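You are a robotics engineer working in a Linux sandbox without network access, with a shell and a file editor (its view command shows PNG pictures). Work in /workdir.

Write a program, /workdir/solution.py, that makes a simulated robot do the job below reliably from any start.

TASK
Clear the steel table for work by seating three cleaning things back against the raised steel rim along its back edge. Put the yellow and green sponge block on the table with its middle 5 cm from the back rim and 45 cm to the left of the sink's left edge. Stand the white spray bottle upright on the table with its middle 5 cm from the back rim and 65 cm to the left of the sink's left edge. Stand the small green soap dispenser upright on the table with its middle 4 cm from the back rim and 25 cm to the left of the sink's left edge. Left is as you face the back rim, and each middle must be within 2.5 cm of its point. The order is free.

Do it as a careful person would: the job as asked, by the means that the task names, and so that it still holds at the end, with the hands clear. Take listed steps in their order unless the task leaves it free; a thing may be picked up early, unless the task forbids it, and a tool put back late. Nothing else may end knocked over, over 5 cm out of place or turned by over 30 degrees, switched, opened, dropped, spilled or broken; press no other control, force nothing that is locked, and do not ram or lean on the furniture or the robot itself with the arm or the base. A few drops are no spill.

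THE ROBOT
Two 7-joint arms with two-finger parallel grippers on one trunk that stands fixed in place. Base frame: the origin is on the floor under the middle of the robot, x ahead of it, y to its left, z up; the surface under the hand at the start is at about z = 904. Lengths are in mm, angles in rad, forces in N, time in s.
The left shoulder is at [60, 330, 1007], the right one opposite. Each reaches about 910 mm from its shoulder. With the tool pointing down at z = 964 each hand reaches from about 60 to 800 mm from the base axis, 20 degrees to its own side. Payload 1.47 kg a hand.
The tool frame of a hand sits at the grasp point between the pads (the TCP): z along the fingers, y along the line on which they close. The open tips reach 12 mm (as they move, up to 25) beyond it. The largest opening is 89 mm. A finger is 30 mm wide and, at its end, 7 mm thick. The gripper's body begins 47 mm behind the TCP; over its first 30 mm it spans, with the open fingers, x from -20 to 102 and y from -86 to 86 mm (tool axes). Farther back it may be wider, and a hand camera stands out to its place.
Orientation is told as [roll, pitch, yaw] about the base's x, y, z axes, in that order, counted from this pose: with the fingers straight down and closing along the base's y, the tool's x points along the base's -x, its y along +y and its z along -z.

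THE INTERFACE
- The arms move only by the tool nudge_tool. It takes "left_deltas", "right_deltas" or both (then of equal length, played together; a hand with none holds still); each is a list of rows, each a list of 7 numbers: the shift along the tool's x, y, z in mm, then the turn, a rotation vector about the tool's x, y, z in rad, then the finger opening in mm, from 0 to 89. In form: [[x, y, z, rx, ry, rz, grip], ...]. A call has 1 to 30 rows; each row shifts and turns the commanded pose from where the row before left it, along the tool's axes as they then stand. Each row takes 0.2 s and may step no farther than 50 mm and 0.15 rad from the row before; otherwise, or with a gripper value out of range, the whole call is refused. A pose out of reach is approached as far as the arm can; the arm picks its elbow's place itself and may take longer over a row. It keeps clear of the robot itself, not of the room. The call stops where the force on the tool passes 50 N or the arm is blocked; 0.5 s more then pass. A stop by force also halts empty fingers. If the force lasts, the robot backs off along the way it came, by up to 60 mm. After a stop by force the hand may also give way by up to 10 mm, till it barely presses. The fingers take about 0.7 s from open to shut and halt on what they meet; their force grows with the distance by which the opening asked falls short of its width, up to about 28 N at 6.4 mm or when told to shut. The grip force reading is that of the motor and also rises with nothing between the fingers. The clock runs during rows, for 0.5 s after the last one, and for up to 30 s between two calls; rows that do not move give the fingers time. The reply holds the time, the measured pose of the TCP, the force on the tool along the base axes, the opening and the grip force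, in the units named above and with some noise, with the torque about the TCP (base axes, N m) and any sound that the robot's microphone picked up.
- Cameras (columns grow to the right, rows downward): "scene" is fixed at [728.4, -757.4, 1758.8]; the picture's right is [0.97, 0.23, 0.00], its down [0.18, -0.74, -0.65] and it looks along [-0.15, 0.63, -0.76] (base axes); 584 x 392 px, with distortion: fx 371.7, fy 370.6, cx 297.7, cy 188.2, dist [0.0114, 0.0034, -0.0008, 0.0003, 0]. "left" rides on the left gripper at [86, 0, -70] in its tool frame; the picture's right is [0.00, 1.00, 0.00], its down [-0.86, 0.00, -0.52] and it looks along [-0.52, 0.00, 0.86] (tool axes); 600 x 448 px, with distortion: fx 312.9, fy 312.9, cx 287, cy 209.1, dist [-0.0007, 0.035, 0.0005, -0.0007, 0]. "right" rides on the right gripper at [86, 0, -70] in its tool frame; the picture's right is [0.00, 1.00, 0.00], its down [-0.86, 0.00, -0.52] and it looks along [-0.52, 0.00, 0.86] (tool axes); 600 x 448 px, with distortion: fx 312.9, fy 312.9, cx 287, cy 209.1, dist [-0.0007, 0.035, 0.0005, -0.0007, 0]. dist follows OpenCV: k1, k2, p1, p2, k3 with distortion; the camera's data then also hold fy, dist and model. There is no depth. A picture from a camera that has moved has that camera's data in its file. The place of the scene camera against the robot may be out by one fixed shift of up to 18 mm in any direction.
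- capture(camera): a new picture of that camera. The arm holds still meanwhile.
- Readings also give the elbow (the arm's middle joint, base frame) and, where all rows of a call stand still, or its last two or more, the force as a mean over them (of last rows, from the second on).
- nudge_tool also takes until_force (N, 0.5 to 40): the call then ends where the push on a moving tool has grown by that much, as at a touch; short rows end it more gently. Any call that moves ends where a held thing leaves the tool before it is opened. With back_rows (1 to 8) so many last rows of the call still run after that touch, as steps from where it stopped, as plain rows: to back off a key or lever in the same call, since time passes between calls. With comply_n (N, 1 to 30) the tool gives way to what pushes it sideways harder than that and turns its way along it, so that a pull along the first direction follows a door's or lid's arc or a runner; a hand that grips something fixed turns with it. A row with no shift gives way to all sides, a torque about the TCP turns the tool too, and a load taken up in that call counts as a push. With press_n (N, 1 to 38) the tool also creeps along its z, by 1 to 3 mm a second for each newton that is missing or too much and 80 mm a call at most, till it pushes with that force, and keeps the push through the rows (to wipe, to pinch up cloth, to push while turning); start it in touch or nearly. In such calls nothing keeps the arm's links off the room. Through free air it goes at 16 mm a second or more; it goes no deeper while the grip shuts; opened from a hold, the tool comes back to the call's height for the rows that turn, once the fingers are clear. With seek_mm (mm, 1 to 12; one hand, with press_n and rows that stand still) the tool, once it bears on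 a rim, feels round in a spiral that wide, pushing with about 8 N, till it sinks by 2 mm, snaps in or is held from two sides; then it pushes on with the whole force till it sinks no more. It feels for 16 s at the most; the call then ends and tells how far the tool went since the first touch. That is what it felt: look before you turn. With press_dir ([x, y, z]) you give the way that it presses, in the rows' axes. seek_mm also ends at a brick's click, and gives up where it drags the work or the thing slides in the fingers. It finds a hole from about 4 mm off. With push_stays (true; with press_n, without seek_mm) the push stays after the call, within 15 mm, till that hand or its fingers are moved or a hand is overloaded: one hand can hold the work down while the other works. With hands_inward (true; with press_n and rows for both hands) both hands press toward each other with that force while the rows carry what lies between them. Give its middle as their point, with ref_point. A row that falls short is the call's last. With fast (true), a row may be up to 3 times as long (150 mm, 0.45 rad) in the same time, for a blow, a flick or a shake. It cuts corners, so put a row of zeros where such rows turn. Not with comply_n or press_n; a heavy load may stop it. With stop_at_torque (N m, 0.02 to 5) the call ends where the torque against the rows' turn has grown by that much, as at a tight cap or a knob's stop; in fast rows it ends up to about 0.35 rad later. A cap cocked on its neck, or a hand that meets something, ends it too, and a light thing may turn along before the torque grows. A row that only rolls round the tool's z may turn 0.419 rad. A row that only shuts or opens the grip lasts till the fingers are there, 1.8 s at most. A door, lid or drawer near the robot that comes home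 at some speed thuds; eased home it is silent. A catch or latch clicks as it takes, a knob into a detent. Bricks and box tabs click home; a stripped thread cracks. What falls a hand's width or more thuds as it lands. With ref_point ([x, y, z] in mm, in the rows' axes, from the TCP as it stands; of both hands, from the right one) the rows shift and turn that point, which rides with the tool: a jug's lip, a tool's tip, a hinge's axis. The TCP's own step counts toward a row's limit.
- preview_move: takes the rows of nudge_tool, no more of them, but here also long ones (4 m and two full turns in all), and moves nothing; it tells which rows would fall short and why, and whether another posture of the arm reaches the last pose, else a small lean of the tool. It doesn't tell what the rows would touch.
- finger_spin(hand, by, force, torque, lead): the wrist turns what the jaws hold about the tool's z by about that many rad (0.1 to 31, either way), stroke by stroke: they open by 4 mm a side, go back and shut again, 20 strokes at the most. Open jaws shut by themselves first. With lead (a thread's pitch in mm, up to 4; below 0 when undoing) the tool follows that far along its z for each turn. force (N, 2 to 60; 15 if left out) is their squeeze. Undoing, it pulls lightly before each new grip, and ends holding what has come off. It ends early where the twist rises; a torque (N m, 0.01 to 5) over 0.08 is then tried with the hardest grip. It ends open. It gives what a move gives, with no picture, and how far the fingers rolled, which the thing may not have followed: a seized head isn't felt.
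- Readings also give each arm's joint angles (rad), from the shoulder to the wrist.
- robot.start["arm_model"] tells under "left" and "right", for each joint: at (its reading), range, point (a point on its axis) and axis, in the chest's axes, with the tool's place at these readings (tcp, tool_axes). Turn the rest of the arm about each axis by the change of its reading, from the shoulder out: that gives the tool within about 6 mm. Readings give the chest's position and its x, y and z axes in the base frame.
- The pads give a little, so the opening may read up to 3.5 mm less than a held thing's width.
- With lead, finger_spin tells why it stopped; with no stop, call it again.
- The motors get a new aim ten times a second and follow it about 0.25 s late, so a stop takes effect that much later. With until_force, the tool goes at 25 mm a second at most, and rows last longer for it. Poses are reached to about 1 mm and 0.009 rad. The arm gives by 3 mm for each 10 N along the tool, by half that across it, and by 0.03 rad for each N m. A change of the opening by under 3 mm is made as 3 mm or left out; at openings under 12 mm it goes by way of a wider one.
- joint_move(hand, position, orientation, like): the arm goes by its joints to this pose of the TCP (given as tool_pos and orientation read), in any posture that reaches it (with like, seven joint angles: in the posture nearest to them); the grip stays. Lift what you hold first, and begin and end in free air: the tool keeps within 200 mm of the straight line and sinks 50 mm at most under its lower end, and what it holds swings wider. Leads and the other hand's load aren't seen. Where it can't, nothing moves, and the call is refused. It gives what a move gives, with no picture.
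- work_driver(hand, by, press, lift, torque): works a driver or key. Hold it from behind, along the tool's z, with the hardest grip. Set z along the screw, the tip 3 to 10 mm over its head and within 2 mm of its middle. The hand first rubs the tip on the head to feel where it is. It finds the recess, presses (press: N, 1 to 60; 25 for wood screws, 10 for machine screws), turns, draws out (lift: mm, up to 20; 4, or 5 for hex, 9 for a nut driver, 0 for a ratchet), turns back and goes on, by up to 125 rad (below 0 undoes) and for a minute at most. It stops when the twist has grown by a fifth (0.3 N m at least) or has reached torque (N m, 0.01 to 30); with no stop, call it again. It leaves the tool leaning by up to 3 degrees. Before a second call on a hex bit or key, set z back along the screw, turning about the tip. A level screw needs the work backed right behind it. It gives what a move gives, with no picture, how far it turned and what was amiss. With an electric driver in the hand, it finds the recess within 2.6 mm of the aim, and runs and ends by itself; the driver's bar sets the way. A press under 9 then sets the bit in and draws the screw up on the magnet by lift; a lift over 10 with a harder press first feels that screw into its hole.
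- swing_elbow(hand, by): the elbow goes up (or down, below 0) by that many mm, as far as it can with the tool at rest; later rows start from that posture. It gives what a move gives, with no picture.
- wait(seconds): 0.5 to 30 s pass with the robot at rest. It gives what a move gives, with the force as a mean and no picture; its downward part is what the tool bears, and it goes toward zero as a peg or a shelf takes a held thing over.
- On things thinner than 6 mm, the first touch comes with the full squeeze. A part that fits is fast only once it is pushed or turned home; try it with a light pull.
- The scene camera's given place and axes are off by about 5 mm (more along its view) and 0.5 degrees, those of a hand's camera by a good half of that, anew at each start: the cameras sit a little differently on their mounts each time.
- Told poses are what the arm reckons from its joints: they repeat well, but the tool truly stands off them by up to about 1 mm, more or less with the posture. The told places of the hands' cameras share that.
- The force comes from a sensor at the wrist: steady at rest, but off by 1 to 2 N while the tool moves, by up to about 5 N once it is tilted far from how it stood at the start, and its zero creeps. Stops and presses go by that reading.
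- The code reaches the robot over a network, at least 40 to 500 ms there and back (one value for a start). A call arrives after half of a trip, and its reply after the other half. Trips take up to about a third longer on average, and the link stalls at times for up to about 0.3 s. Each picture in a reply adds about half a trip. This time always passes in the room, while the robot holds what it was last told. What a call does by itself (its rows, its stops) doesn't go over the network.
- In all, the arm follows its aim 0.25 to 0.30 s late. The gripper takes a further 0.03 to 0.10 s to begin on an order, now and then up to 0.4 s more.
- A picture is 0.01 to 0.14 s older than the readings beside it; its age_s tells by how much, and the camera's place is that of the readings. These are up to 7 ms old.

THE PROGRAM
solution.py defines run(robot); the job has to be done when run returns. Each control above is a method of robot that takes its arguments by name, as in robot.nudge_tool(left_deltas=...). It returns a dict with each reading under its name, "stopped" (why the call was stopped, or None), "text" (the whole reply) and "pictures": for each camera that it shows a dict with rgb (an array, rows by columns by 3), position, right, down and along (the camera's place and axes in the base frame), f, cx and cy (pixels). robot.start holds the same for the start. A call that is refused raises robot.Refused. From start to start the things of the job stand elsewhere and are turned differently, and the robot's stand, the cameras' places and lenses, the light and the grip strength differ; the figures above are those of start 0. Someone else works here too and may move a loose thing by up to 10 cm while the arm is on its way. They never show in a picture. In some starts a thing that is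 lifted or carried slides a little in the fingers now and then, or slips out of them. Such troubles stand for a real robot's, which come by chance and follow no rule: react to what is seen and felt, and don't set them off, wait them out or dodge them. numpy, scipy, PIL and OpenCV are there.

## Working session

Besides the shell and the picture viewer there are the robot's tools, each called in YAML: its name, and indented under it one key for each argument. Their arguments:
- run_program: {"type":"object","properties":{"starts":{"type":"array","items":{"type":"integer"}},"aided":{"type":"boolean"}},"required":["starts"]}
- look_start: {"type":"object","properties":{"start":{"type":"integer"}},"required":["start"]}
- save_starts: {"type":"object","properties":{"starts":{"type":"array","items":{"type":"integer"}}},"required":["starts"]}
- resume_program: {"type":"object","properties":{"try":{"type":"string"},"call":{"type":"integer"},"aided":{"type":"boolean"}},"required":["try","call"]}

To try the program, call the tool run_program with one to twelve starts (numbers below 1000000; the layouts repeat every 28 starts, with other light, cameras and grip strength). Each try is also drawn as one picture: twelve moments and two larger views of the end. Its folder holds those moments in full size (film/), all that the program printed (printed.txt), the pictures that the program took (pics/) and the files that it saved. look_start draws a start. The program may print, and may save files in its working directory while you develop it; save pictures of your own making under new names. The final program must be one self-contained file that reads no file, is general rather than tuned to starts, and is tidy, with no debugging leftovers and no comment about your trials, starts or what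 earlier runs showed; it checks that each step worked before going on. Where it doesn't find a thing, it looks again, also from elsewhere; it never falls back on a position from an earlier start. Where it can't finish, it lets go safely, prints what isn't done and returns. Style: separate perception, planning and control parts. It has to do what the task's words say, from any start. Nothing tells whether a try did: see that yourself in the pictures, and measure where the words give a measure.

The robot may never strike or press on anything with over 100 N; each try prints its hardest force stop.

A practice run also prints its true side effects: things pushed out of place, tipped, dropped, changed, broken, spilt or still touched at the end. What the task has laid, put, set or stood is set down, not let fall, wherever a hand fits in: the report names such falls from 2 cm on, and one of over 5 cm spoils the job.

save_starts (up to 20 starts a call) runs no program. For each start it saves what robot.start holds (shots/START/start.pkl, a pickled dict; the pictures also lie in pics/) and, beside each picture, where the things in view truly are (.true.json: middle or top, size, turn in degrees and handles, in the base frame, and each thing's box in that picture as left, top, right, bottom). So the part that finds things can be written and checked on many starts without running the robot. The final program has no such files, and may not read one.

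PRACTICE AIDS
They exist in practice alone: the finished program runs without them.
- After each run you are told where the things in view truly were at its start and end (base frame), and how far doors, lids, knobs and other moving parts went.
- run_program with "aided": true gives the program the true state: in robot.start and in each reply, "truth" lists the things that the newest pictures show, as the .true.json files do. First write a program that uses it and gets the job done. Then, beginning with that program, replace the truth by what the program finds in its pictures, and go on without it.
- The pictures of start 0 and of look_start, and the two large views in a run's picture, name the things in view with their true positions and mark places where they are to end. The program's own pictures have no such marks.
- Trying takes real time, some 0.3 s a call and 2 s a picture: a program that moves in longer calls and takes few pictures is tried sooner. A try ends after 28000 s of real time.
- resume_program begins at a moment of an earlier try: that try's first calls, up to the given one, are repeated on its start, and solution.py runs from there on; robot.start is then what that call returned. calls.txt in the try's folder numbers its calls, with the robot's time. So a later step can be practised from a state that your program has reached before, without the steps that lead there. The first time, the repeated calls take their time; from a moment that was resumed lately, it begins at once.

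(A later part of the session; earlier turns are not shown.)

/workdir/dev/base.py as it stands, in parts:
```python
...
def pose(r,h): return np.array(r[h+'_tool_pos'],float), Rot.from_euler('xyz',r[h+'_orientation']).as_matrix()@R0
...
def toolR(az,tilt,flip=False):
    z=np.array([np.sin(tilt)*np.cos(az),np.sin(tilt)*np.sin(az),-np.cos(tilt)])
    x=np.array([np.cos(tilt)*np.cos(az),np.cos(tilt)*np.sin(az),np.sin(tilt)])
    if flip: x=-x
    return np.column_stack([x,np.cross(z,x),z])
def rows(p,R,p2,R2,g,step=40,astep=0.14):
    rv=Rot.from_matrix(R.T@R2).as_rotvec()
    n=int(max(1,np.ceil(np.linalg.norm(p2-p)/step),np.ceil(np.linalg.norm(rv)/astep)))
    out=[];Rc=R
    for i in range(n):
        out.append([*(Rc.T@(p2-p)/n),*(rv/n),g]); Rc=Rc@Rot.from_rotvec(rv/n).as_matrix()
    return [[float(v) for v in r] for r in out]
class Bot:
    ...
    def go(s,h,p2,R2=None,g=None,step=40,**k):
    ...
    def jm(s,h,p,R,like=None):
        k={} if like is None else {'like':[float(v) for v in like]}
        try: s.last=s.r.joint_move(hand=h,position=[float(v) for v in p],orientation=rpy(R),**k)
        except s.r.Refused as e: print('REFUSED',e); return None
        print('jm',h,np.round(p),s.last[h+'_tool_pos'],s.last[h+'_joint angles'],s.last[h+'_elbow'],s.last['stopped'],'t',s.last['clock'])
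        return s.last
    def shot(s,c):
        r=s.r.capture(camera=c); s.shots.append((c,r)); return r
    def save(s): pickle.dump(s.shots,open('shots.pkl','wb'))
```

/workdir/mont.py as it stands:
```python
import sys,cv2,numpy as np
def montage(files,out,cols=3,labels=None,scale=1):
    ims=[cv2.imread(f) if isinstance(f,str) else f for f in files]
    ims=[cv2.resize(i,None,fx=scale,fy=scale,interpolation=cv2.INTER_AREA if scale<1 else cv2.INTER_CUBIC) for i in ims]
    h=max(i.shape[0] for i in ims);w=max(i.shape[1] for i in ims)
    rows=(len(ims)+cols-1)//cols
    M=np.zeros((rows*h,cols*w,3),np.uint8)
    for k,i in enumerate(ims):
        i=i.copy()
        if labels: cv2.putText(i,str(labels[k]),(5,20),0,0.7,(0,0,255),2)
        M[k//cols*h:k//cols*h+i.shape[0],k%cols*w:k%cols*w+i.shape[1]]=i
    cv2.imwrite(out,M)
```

View /workdir/runs/005_start0/film.png

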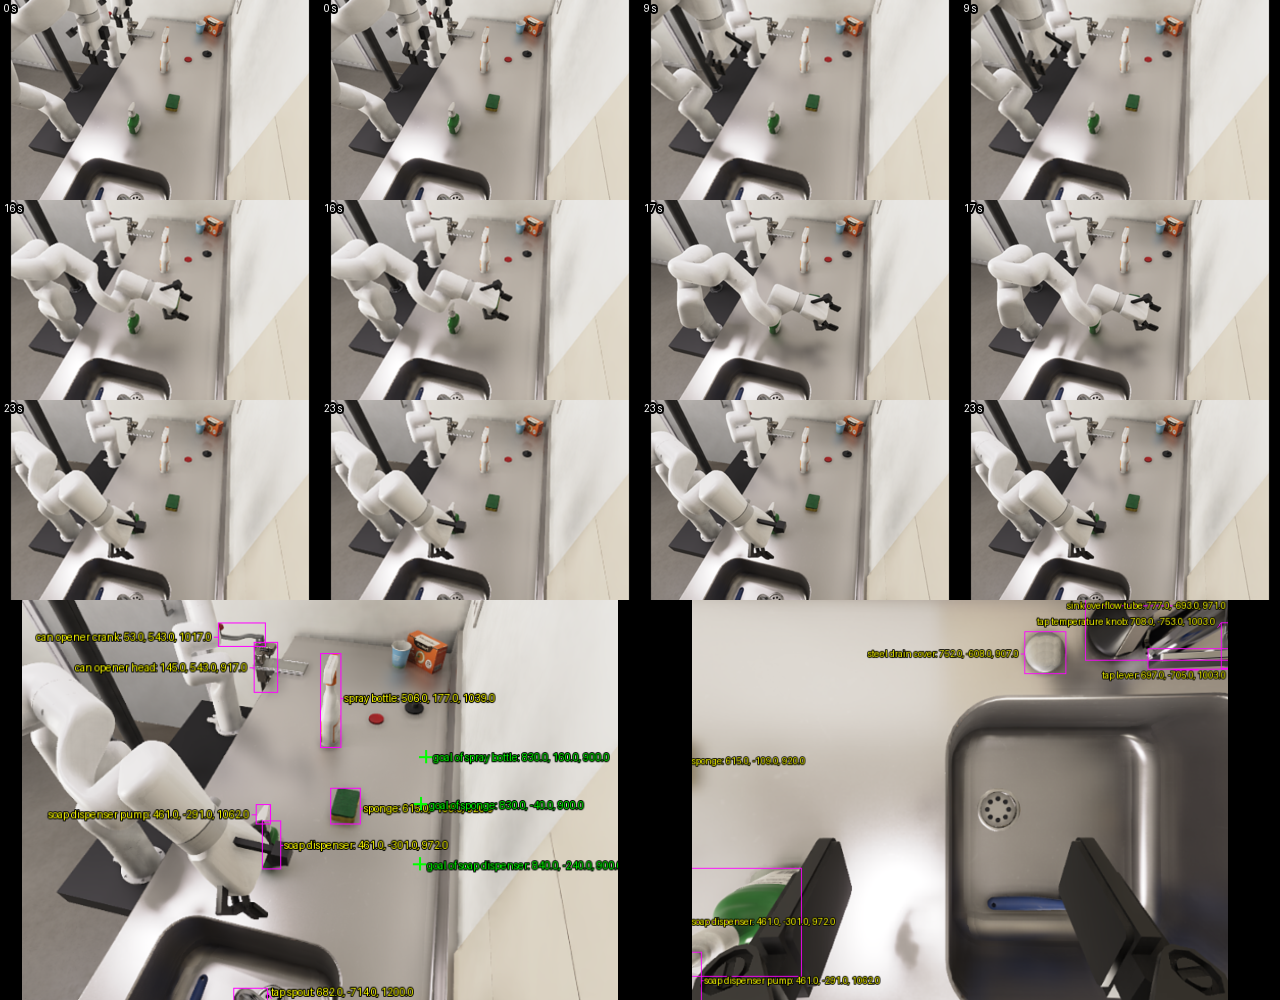

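```bash
cd /workdir; python3 -c "
from mont import *
import glob
f=sorted(glob.glob('runs/005_start0/pics/*.png'))[4:]
montage(f,'v/a.png',3,[x[-13:] for x in f])
"; cat runs/005_start0/pics/008_right.json
```

```text
{"position": [415.6, -298.8, 1371.3], "right": [0.0029, -1.0, -0.0002], "down": [-0.858, -0.0026, 0.5137], "along": [-0.5137, -0.0014, -0.858], "f": 312.9, "cx": 287.0, "cy": 209.1, "fy": 312.9, "dist": [-0.0007, 0.035, 0.0005, -0.0007, 0], "model": "radial", "age_s": 0.042}
```

View /workdir/v/a.png

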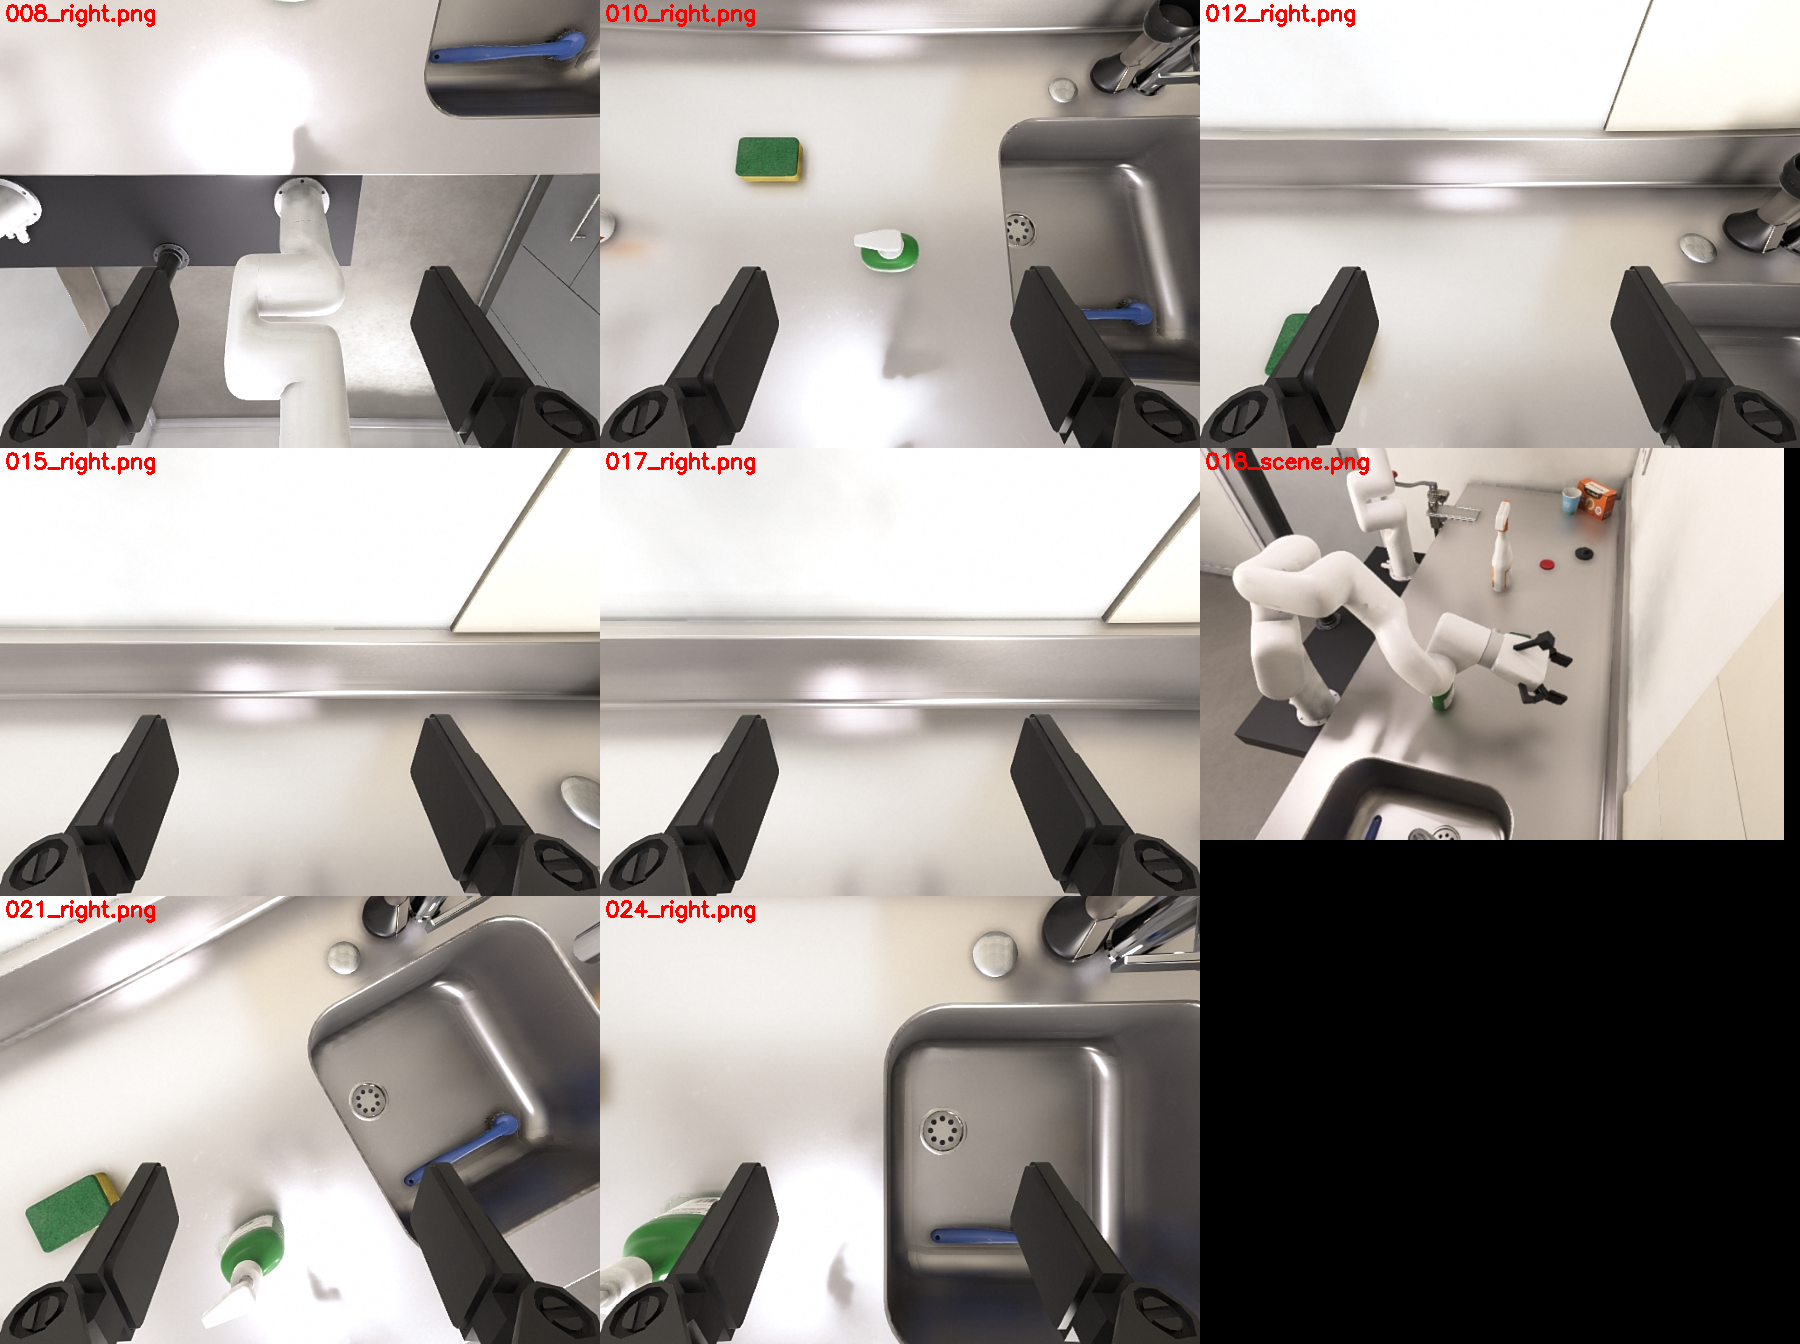

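```bash
cd /workdir; cat > dev/geo.py <<'E'
import numpy as np, cv2, json, pickle
def load(path):
    d=json.load(open(path.replace('.png','.json'))); d={k:(np.array(v) if isinstance(v,list) else v) for k,v in d.items()}
    d['rgb']=cv2.imread(path)[:,:,::-1].copy(); return d
def proj(c,P):
    d=np.asarray(P,float)-c['position']; z=d@c['along']; x=d@c['right']/z; y=d@c['down']/z
    k1,k2,p1,p2,k3=c['dist']; r2=x*x+y*y; s=1+k1*r2+k2*r2**2+k3*r2**3
    u=c['f']*(x*s+2*p1*x*y+p2*(r2+2*x*x))+c['cx']; v=c['fy']*(y*s+p1*(r2+2*y*y)+2*p2*x*y)+c['cy']
    bad=(z<=0)|(r2>3)
    return np.where(bad,-99,u),np.where(bad,-99,v)
def ray(c,u,v):
    K=np.array([[c['f'],0,c['cx']],[0,c['fy'],c['cy']],[0,0,1]])
    q=cv2.undistortPoints(np.array([[[u,v]]],float),K,np.array(c['dist'],float))[0,0]
    return c['along']+q[0]*c['right']+q[1]*c['down']
def hit(c,u,v,axis=2,val=904):
    d=ray(c,u,v); return c['position']+d*(val-c['position'][axis])/d[axis]
def rect(c,o,a,b,na,nb):
    I,J=np.meshgrid(np.arange(na),np.arange(nb))
    P=np.array(o,float)+I[...,None]*np.array(a,float)+J[...,None]*np.array(b,float)
    u,v=proj(c,P); return cv2.remap(c['rgb'],u.astype('f4'),v.astype('f4'),cv2.INTER_CUBIC)
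E
cat > dev/m1.py <<'E'
import sys; sys.path[:0]=['dev','.']
from geo import *; from mont import montage
ims=[]
for n in ['010_right','012_right','021_right','024_right','008_right','000_scene']:
    c=load(f'runs/005_start0/pics/{n}.png')
    im=rect(c,[950,-200,904],[0,-1.25,0],[-1.25,0,0],600,640)[:,:,::-1].copy()
    for x in range(200,951,50):
        j=int((950-x)/1.25); cv2.line(im,(0,j),(15,j),(0,0,255)); cv2.putText(im,str(x),(18,j+4),0,.4,(0,0,255))
    for y in range(-250,-951,-50):
        i=int((-200-y)/1.25); cv2.line(im,(i,625),(i,640),(0,0,255)); cv2.putText(im,str(-y),(i-12,620),0,.4,(0,0,255))
    cv2.line(im,(232,0),(232,640),(255,0,0)); cv2.line(im,(0,56),(600,56),(255,0,0))
    ims.append(im)
montage(ims,'v/a.png',3)
E
python3 dev/m1.py
```

```text
(no output)
```

View /workdir/v/a.png

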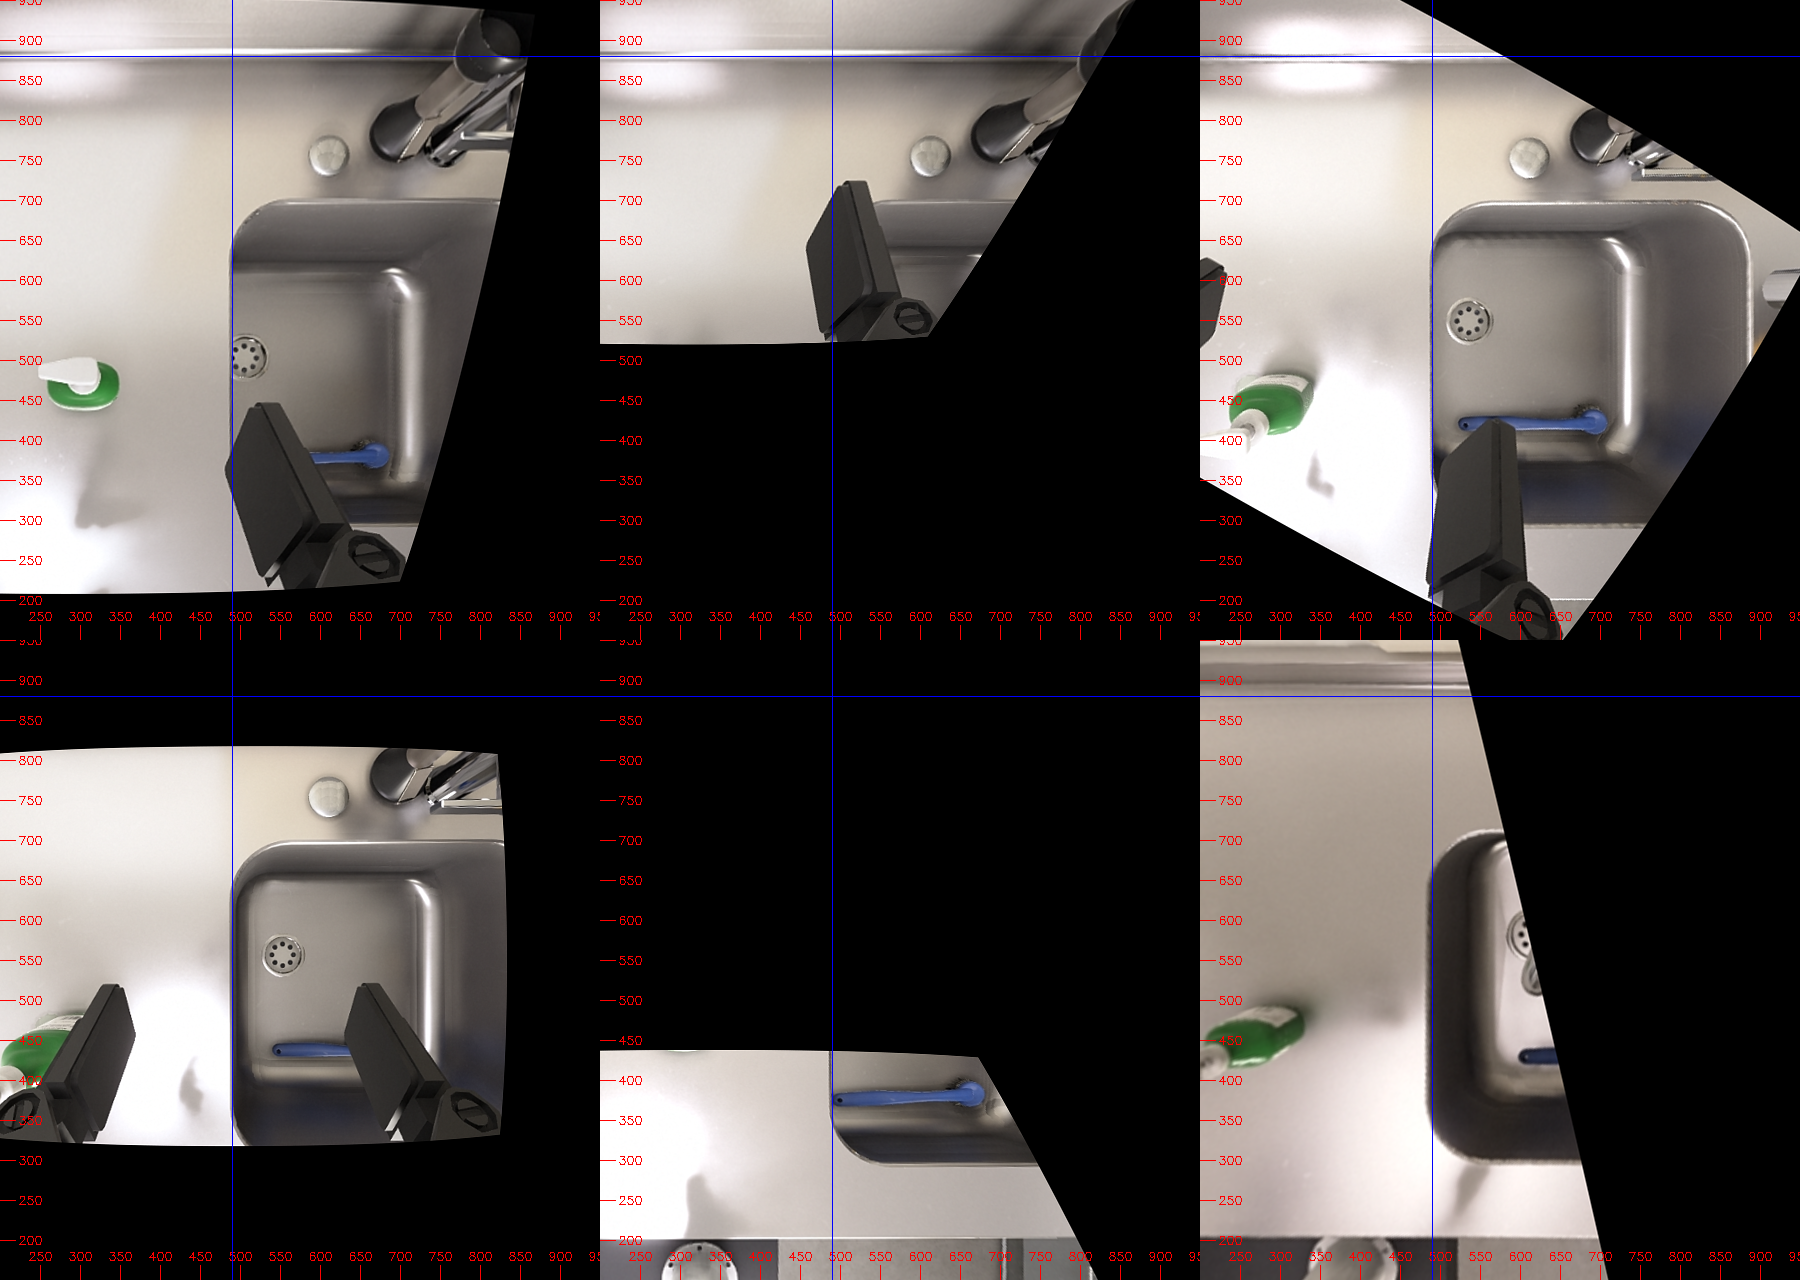

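```bash
cd /workdir; cat > dev/e2.py <<'E'
def run(robot):
    b=Bot(robot)
    T={t['name']:t for t in robot.start['truth']}
    sp=np.array(T['spray bottle']['centre']); so=np.array(T['soap dispenser']['centre'])
    t=np.radians(59)
    if sp[0]>700:
        b.go('left',[380,200,1300]); b.go('right',[380,-250,1300])
        b.go('left',[450,152,1250],toolR(0,t,True))
        b.go('left',[560,152,1085]); b.shot('left')
        b.go('left',[640,152,1160]); b.shot('left')
        b.go('left',[640,152,1050]); b.shot('left')
        b.go('left',[450,250,1250])
        b.go('right',[450,-228,1250],toolR(0,t,True))
        b.go('right',[540,-228,1050]); b.shot('right')
        b.go('right',[570,-228,1080]); b.shot('right')
    else:
        b.go('left',[300,400,1330]); 
        b.go('right',[400,-200,1300]); b.go('right',[506,-20,1300],toolR(np.pi/2,t,True))
        b.go('right',[506,30,1180]); b.shot('right')
        b.go('right',[506,70,1160]); b.shot('right')
        b.go('right',[506,70,1100]); b.shot('right')
        b.go('right',[506,-20,1300]); b.go('right',[350,-400,1300],toolR(0,0,True))
        b.go('left',[461,0,1350]);b.go('left',[461,-150,1300],toolR(-np.pi/2,t,True))
        b.go('left',[461,-230,1120]); b.shot('left')
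        b.go('left',[461,-150,1300])
    b.save()
E
cat dev/base.py dev/e2.py > solution.py
```

```text
(no output)
```

run_program:
  starts: [4,0]
  aided: true

```text
start 4: the program ran to its end; ended at 19 s after 15 calls; force stops 0; side effects: none; picture: runs/006_start4/film.png
truly, at the start (base frame, mm): sponge middle [542.0, 3.0, 920.0]; steel table top top [540.0, -20.0, 904.0], turned -90.0 degrees; spray bottle middle [722.0, 152.0, 1039.0], turned -90.0 degrees; soap dispenser middle [627.0, -228.0, 972.0], turned -90.0 degrees; soap dispenser pump middle [627.0, -218.0, 1062.0], slid to -0.0 (shut 0.0, open 13.0); red jar lid middle [621.0, 300.0, 907.0], turned -90.0 degrees
truly, at the end (base frame, mm): sponge middle [542.0, 3.0, 920.0]; steel table top top [540.0, -20.0, 904.0], turned -90.0 degrees; spray bottle middle [722.0, 152.0, 1039.0], turned -90.0 degrees; soap dispenser middle [627.0, -228.0, 972.0], turned -90.0 degrees; soap dispenser pump middle [627.0, -218.0, 1062.0], slid to -0.0 (shut 0.0, open 13.0); spray bottle trigger middle [722.0, 188.0, 1129.0], turned to -0.0 degrees (shut 0.0, open 20.0); red jar lid middle [621.0, 300.0, 907.0], turned -90.0 degrees
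truly, parts that move: soap dispenser pump slides from 0 (shut) to 13 (open) mm: -0 at the start, -0 to -0 on the way, -0 at the end; spray bottle trigger turns from 0 (shut) to 20 (open) degrees: -0 at the start, -0 to -0 on the way, -0 at the end
left -> [ 380  200 1300] err [-0.3 -0.2  0.3] rot None [0.796, -0.136, -0.337, 1.157, -0.051, 2.112, -2.71] [79.0, 336.2, 1303.9] F [-0.2, -0.1, 0.0] 88.7 t 1.3
right -> [ 380 -250 1300] err [0.3 0.5 0.1] rot None [1.187, -0.253, -0.672, 1.206, -0.185, 2.128, -2.709] [78.0, -373.9, 1300.8] F [0.2, 0.2, -0.3] 88.7 t 2.6
left -> [ 450  152 1250] err [-0.4 -0.3  0.8] rot 0.006 [0.672, -0.696, -0.019, 2.269, -0.803, 0.829, -2.161] [-55.1, 422.8, 1264.9] F [0.0, 0.1, 0.1] 88.7 t 5.0
left -> [ 560  152 1085] err [1.1 0.2 0. ] rot None [0.398, -0.29, -0.051, 2.354, -1.354, 0.314, -1.623] [30.1, 345.0, 1303.0] F [-0.5, 0.2, 0.5] 88.7 t 6.7
left -> [ 640  152 1160] err [ 0.8 -0.8 -0.2] rot None [0.457, -0.11, -0.14, 2.037, -0.948, 0.346, -2.066] [81.0, 328.0, 1304.1] F [-0.2, 0.3, -0.1] 88.7 t 8.3
left -> [ 640  152 1050] err [-0.1  0.6  0.8] rot None [0.384, 0.007, -0.119, 2.115, -1.564, 0.227, -1.438] [113.1, 314.9, 1300.0] F [0.3, 0.3, 0.3] 88.7 t 9.9
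left -> [ 450  250 1250] err [-0.7 -0.5  0.2] rot None [0.656, -0.894, -0.204, 2.384, -0.799, 0.782, -2.372] [-89.1, 458.1, 1231.1] F [-0.1, 0.7, -0.7] 88.7 t 12.8
right -> [ 450 -228 1250] err [ 1.  -0.2  0.2] rot 0.006 [0.993, -0.904, -0.318, 2.33, -1.038, 0.986, -2.173] [-34.9, -506.0, 1226.9] F [-0.3, -0.3, -0.1] 88.7 t 15.1
right -> [ 540 -228 1050] err [ 0.7 -0.5  0.1] rot None [0.925, -0.51, -0.686, 2.513, -1.731, 0.424, -1.525] [22.0, -436.1, 1282.9] F [-0.2, 0.2, -0.1] 88.7 t 17.0
right -> [ 570 -228 1080] err [ 0.1  1.3 -0.3] rot None [0.951, -0.438, -0.716, 2.396, -1.585, 0.387, -1.663] [37.0, -422.0, 1288.9] F [-0.3, 0.3, -0.3] 88.7 t 18.4

start 0: the program ran to its end; ended at 25 s after 16 calls; force stops 0; side effects: hand soap tipped; picture: runs/006_start0/film.png
truly, at the start (base frame, mm): sponge middle [615.0, -109.0, 920.0]; steel table top top [540.0, -20.0, 904.0], turned -90.0 degrees; spray bottle middle [506.0, 177.0, 1039.0], turned -90.0 degrees; soap dispenser middle [461.0, -301.0, 972.0], turned -90.0 degrees; soap dispenser pump middle [461.0, -291.0, 1062.0], slid to -0.0 (shut 0.0, open 13.0)
truly, at the end (base frame, mm): sponge middle [615.0, -109.0, 920.0]; steel table top top [540.0, -20.0, 904.0], turned -90.0 degrees; spray bottle middle [509.0, 178.0, 1039.0], turned -96.0 degrees; soap dispenser middle [557.0, -297.0, 928.0], turned -88.0 degrees; soap dispenser pump middle [646.0, -284.0, 927.0], slid to -0.0 (shut 0.0, open 13.0)
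truly, parts that move: soap dispenser pump slides from 0 (shut) to 13 (open) mm: -0 at the start, -0 to 0.1 on the way, -0 at the end; can opener crank turns from 0 (shut) to 360 (open) degrees: 0 at the start, 0 to 0 on the way, 0 at the end; silver drive wheel turns from 0 (shut) to 360 (open) degrees: 0 at the start, 0 to 0 on the way, 0 at the end
left -> [ 300  400 1330] err [-0.5  1.2 -0.6] rot None [0.803, -0.449, -0.531, 1.201, -0.297, 2.309, -3.03] [19.1, 410.1, 1291.1] F [0.3, -0.2, -0.2] 88.8 t 2.4
right -> [ 400 -200 1300] err [-0.1 -0.6 -0.3] rot None [1.309, -0.094, -0.836, 1.084, -0.079, 2.119, -2.709] [100.0, -332.9, 1302.1] F [-0.1, -0.2, 0.5] 88.8 t 3.4
right -> [ 506  -20 1300] err [-16.  -27.4  -0.2] rot 0.272 [2.904, -1.511, -0.358, 1.501, -1.471, 1.888, -3.061] [346.0, -379.8, 1074.0] F [0.3, -0.2, 0.0] 88.8 t 7.2
right -> [ 506   30 1180] err [0.  1.7 0.3] rot None [2.756, -1.674, -0.731, 1.763, -1.45, 1.517, -3.06] [347.0, -409.0, 1015.9] F [0.1, 0.0, 0.2] 88.8 t 9.4
right -> [ 506   70 1160] err [0.3 0.6 0.6] rot None [2.773, -1.641, -0.838, 1.754, -1.463, 1.407, -3.046] [349.1, -398.9, 1022.0] F [0.1, -0.5, -0.1] 88.8 t 10.5
STOP stopped in row 2 (right hand): the arm was blocked; the commanded pose is now the measured one
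right -> [ 506   70 1100] err [ 0.1  0.9 44.4] rot None [2.744, -1.66, -0.873, 1.794, -1.468, 1.375, -3.046] [346.9, -407.1, 1015.0] F [0.6, 0.1, 0.5] 88.8 t 11.6
right -> [ 506  -20 1300] err [  0.2  32.6 -56.6] rot None [2.929, -1.618, -0.497, 1.597, -1.538, 1.749, -3.065] [352.7, -367.9, 1039.0] F [0.2, -0.2, -0.1] 88.8 t 13.1
right -> [ 350 -400 1300] err [-1.8  1.1  0.9] rot 0.009 [2.152, -0.949, -0.419, 1.121, -1.011, 2.749, -2.213] [192.8, -494.0, 1217.0] F [0.5, -0.4, 0.4] 88.8 t 16.3
left -> [ 461    0 1350] err [-69.6 170.5  -9.5] rot None [0.677, 0.3, -0.532, 0.407, 0.243, 2.456, -2.789] [178.0, 269.0, 1273.0] F [-0.2, -0.1, 0.4] 88.8 t 18.5
left -> [ 461 -150 1300] err [-7.3 27.9  2.3] rot 0.161 [3.06, -1.365, -0.679, 1.41, -1.442, 1.515, -3.061] [340.0, 320.1, 1106.9] F [-0.3, 0.6, 0.6] 88.8 t 21.9
left -> [ 461 -230 1120] err [-0.5  0.5  0.1] rot None [3.054, -1.58, -1.056, 1.62, -1.597, 1.129, -3.016] [356.0, 310.0, 1030.1] F [0.0, 0.2, 0.6] 88.8 t 23.7
left -> [ 461 -150 1300] err [ -1.2  -7.2 -18.4] rot None [3.06, -1.332, -0.812, 1.395, -1.405, 1.386, -3.065] [338.0, 314.9, 1112.1] F [0.0, -0.1, 1.3] 88.8 t 25.4
```

```bash
cd /workdir; ls runs/006_start*/pics | grep png | tr '\n' ' '; cat > dev/m2.py <<'E'
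import sys,glob; sys.path[:0]=['dev','.']
from geo import *; from mont import montage
f=sorted(glob.glob('runs/006_start4/pics/*.png'))[3:]+sorted(glob.glob('runs/006_start0/pics/*.png'))[3:]
montage([cv2.imread(x)[::-1,::-1].copy() for x in f],'v/a.png',3,[x[9:] for x in f])
E
python3 dev/m2.py
```

```text
000_left.png 000_right.png 000_scene.png 006_right.png 008_right.png 010_right.png 019_left.png 000_left.png 000_right.png 000_scene.png 006_left.png 008_left.png 010_left.png 015_right.png 018_right.png 
```

View /workdir/v/a.png

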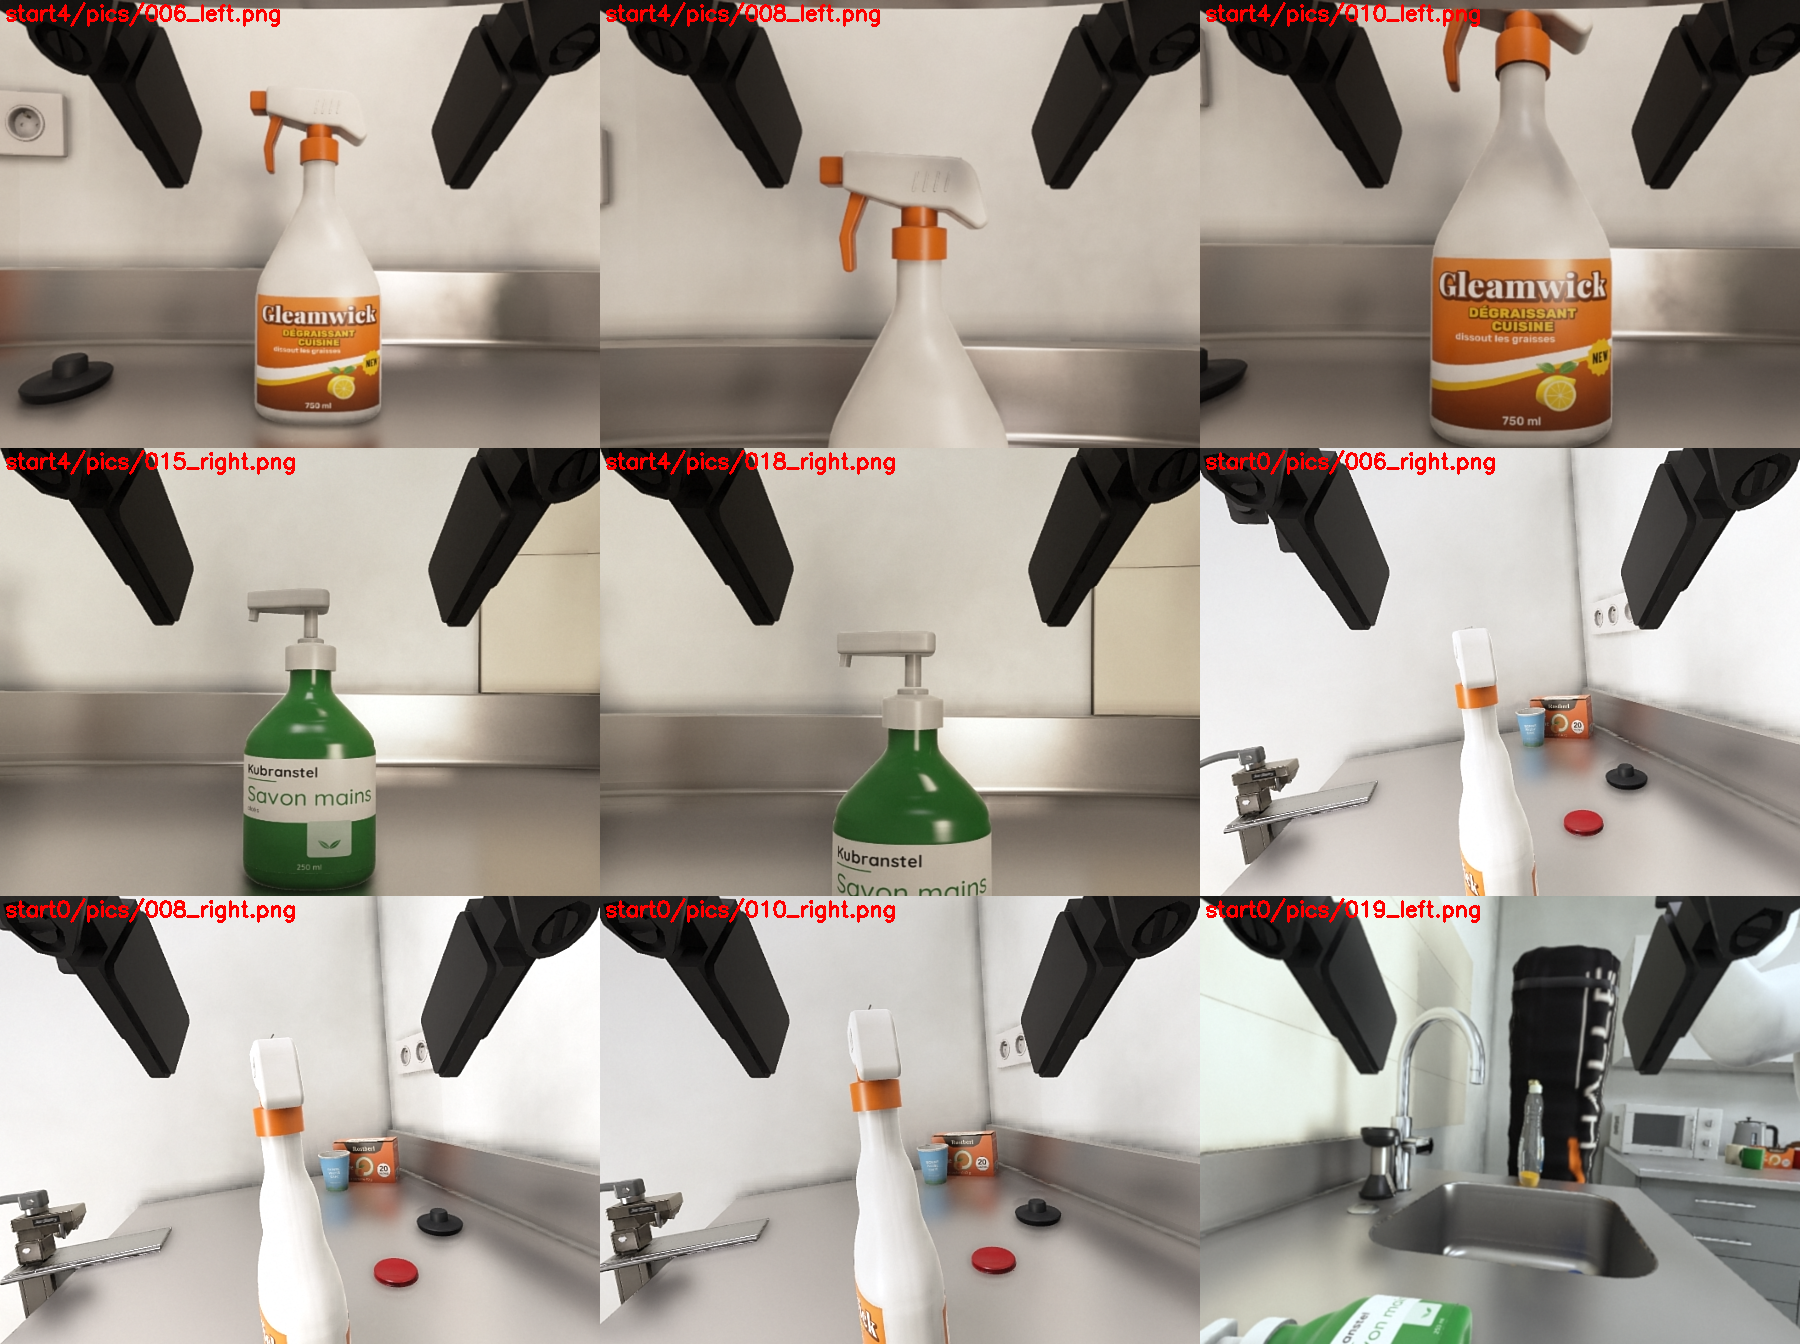

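```bash
cd /workdir; cat > dev/m3.py <<'E'
import sys,glob; sys.path[:0]=['dev','.']
from geo import *; from mont import montage
ims=[]
s=3.0
def one(f,cx,cy,side=False):
    c=load(f)
    im=(rect(c,[cx-75,cy,1184],[1/s,0,0],[0,0,-1/s],450,870) if side else rect(c,[cx,cy+75,1184],[0,-1/s,0],[0,0,-1/s],450,870))[:,:,::-1].copy()
    for h in range(0,281,10):
        j=int((280-h)*s); cv2.line(im,(0,j),(450,j),(0,0,255) if h%50==0 else (200,160,160)); cv2.putText(im,str(h),(2,j-2),0,.4,(0,0,255))
    for y in range(-70,71,10):
        i=int((75-y)*s); cv2.line(im,(i,0),(i,870),(0,0,255) if y%50==0 else (200,160,160)); cv2.putText(im,str(y),(i-10,865),0,.35,(0,0,255))
    ims.append(im)
one('runs/006_start4/pics/006_left.png',722,152)
one('runs/006_start4/pics/008_left.png',722,152)
one('runs/006_start4/pics/015_right.png',627,-228)
one('runs/006_start0/pics/010_right.png',506,170,True)
montage(ims,'v/a.png',4)
E
python3 dev/m3.py
```

```text
(no output)
```

View /workdir/v/a.png

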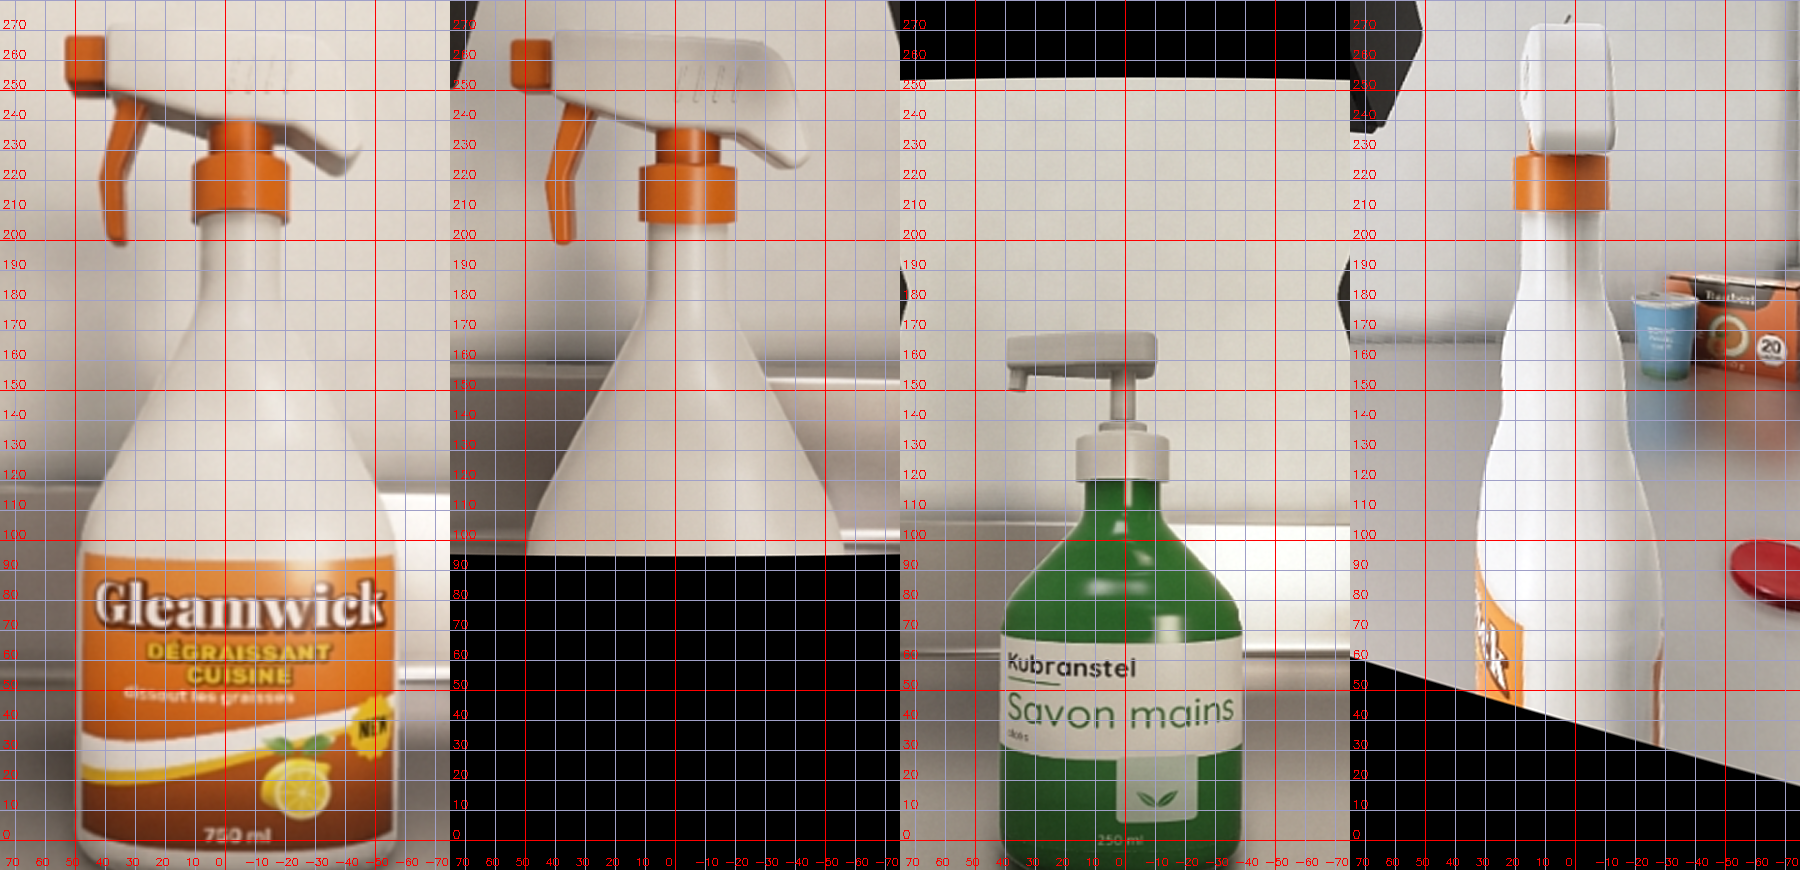

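```bash
cd /workdir; cat > dev/e3.py <<'E'
def run(robot):
    b=Bot(robot); log=[]
    def walk(h,p2,R2,n=2):
        p,R=pose(b.last,h)
        rs=rows(p,R,np.array(p2,float),R2,89,25,0.08)
        for i in range(0,len(rs),n):
            r=b.last=robot.nudge_tool(**{h+'_deltas':rs[i:i+n]})
            log.append((h,r[h+'_tool_pos'],r[h+'_orientation'],r[h+'_joint angles'],r[h+'_elbow'],r['clock'],r['stopped']))
        log.append(None)
    d=np.radians
    b.go('left',[300,500,1300]); b.go('right',[350,-300,1300])
    b.jm('right',[350,-300,1300],toolR(0,0),[0,-.4,0,1.4,0,2,0])
    h='right'
    walk(h,[550,-250,1250],toolR(d(20),d(50)))
    for i in range(3):
        r=b.last=robot.nudge_tool(right_deltas=[[0,0,0,0,0,0,89]]*5); log.append((h,r[h+'_tool_pos'],r[h+'_orientation'],r[h+'_joint angles'],r[h+'_elbow'],r['clock'],r['stopped']))
    log.append(None)
    walk(h,[750,-150,1250],toolR(d(20),d(70)))
    walk(h,[600,-100,1200],toolR(d(80),d(50)))
    walk(h,[400,0,1200],toolR(d(90),d(50)))
    walk(h,[550,-250,1250],toolR(d(20),d(50)))
    walk(h,[400,-400,1200],toolR(d(-70),d(50)))
    walk(h,[550,-250,1250],toolR(d(20),d(50)))
    r=b.last=robot.swing_elbow(hand='right',by=-40); print(r['text']); log.append((h,r[h+'_tool_pos'],r[h+'_orientation'],r[h+'_joint angles'],r[h+'_elbow'],r['clock'],r['stopped']))
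    log.append(None)
    walk(h,[750,-150,1250],toolR(d(20),d(70)))
    walk(h,[550,-250,1250],toolR(d(20),d(50)))
    pickle.dump((robot.start['arm_model'],log),open('log.pkl','wb'))
E
cat dev/base.py dev/e3.py > solution.py
cat > dev/kin.py <<'E'
import numpy as np
from scipy.spatial.transform import Rotation as Rot
class Kin:
    def __init__(s,m,chest=(0,0,1007)):
        s.at=np.array(m['at']); s.pt=np.array(m['point'])+chest; s.ax=np.array(m['axis']); s.ax/=np.linalg.norm(s.ax,axis=1)[:,None]
        s.tcp=np.array(m['tcp'])+chest; s.R=np.array(m['tool_axes']).T; s.rng=np.array(m['range'])
    def fk(s,q):
        R=np.eye(3);t=np.zeros(3);P=[];A=[]
        for i in range(7):
            P.append(R@s.pt[i]+t);A.append(R@s.ax[i])
            Ri=Rot.from_rotvec(s.ax[i]*(q[i]-s.at[i])).as_matrix()
            t=t+R@(s.pt[i]-Ri@s.pt[i]);R=R@Ri
        return R@s.tcp+t,R@s.R,np.array(P),np.array(A)
    def jac(s,q):
        p,R,P,A=s.fk(q); return np.vstack([np.cross(A,p-P).T/1000,A.T])
    def swivel(s,q):
        p,R,P,A=s.fk(q); n=P[4]-P[1]; n/=np.linalg.norm(n); up=np.array([0,0,1.])-n*n[2]; up/=np.linalg.norm(up); e=P[3]-P[1]
        return np.arctan2(e@np.cross(n,up),e@up)
E
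```

```text
(no output)
```

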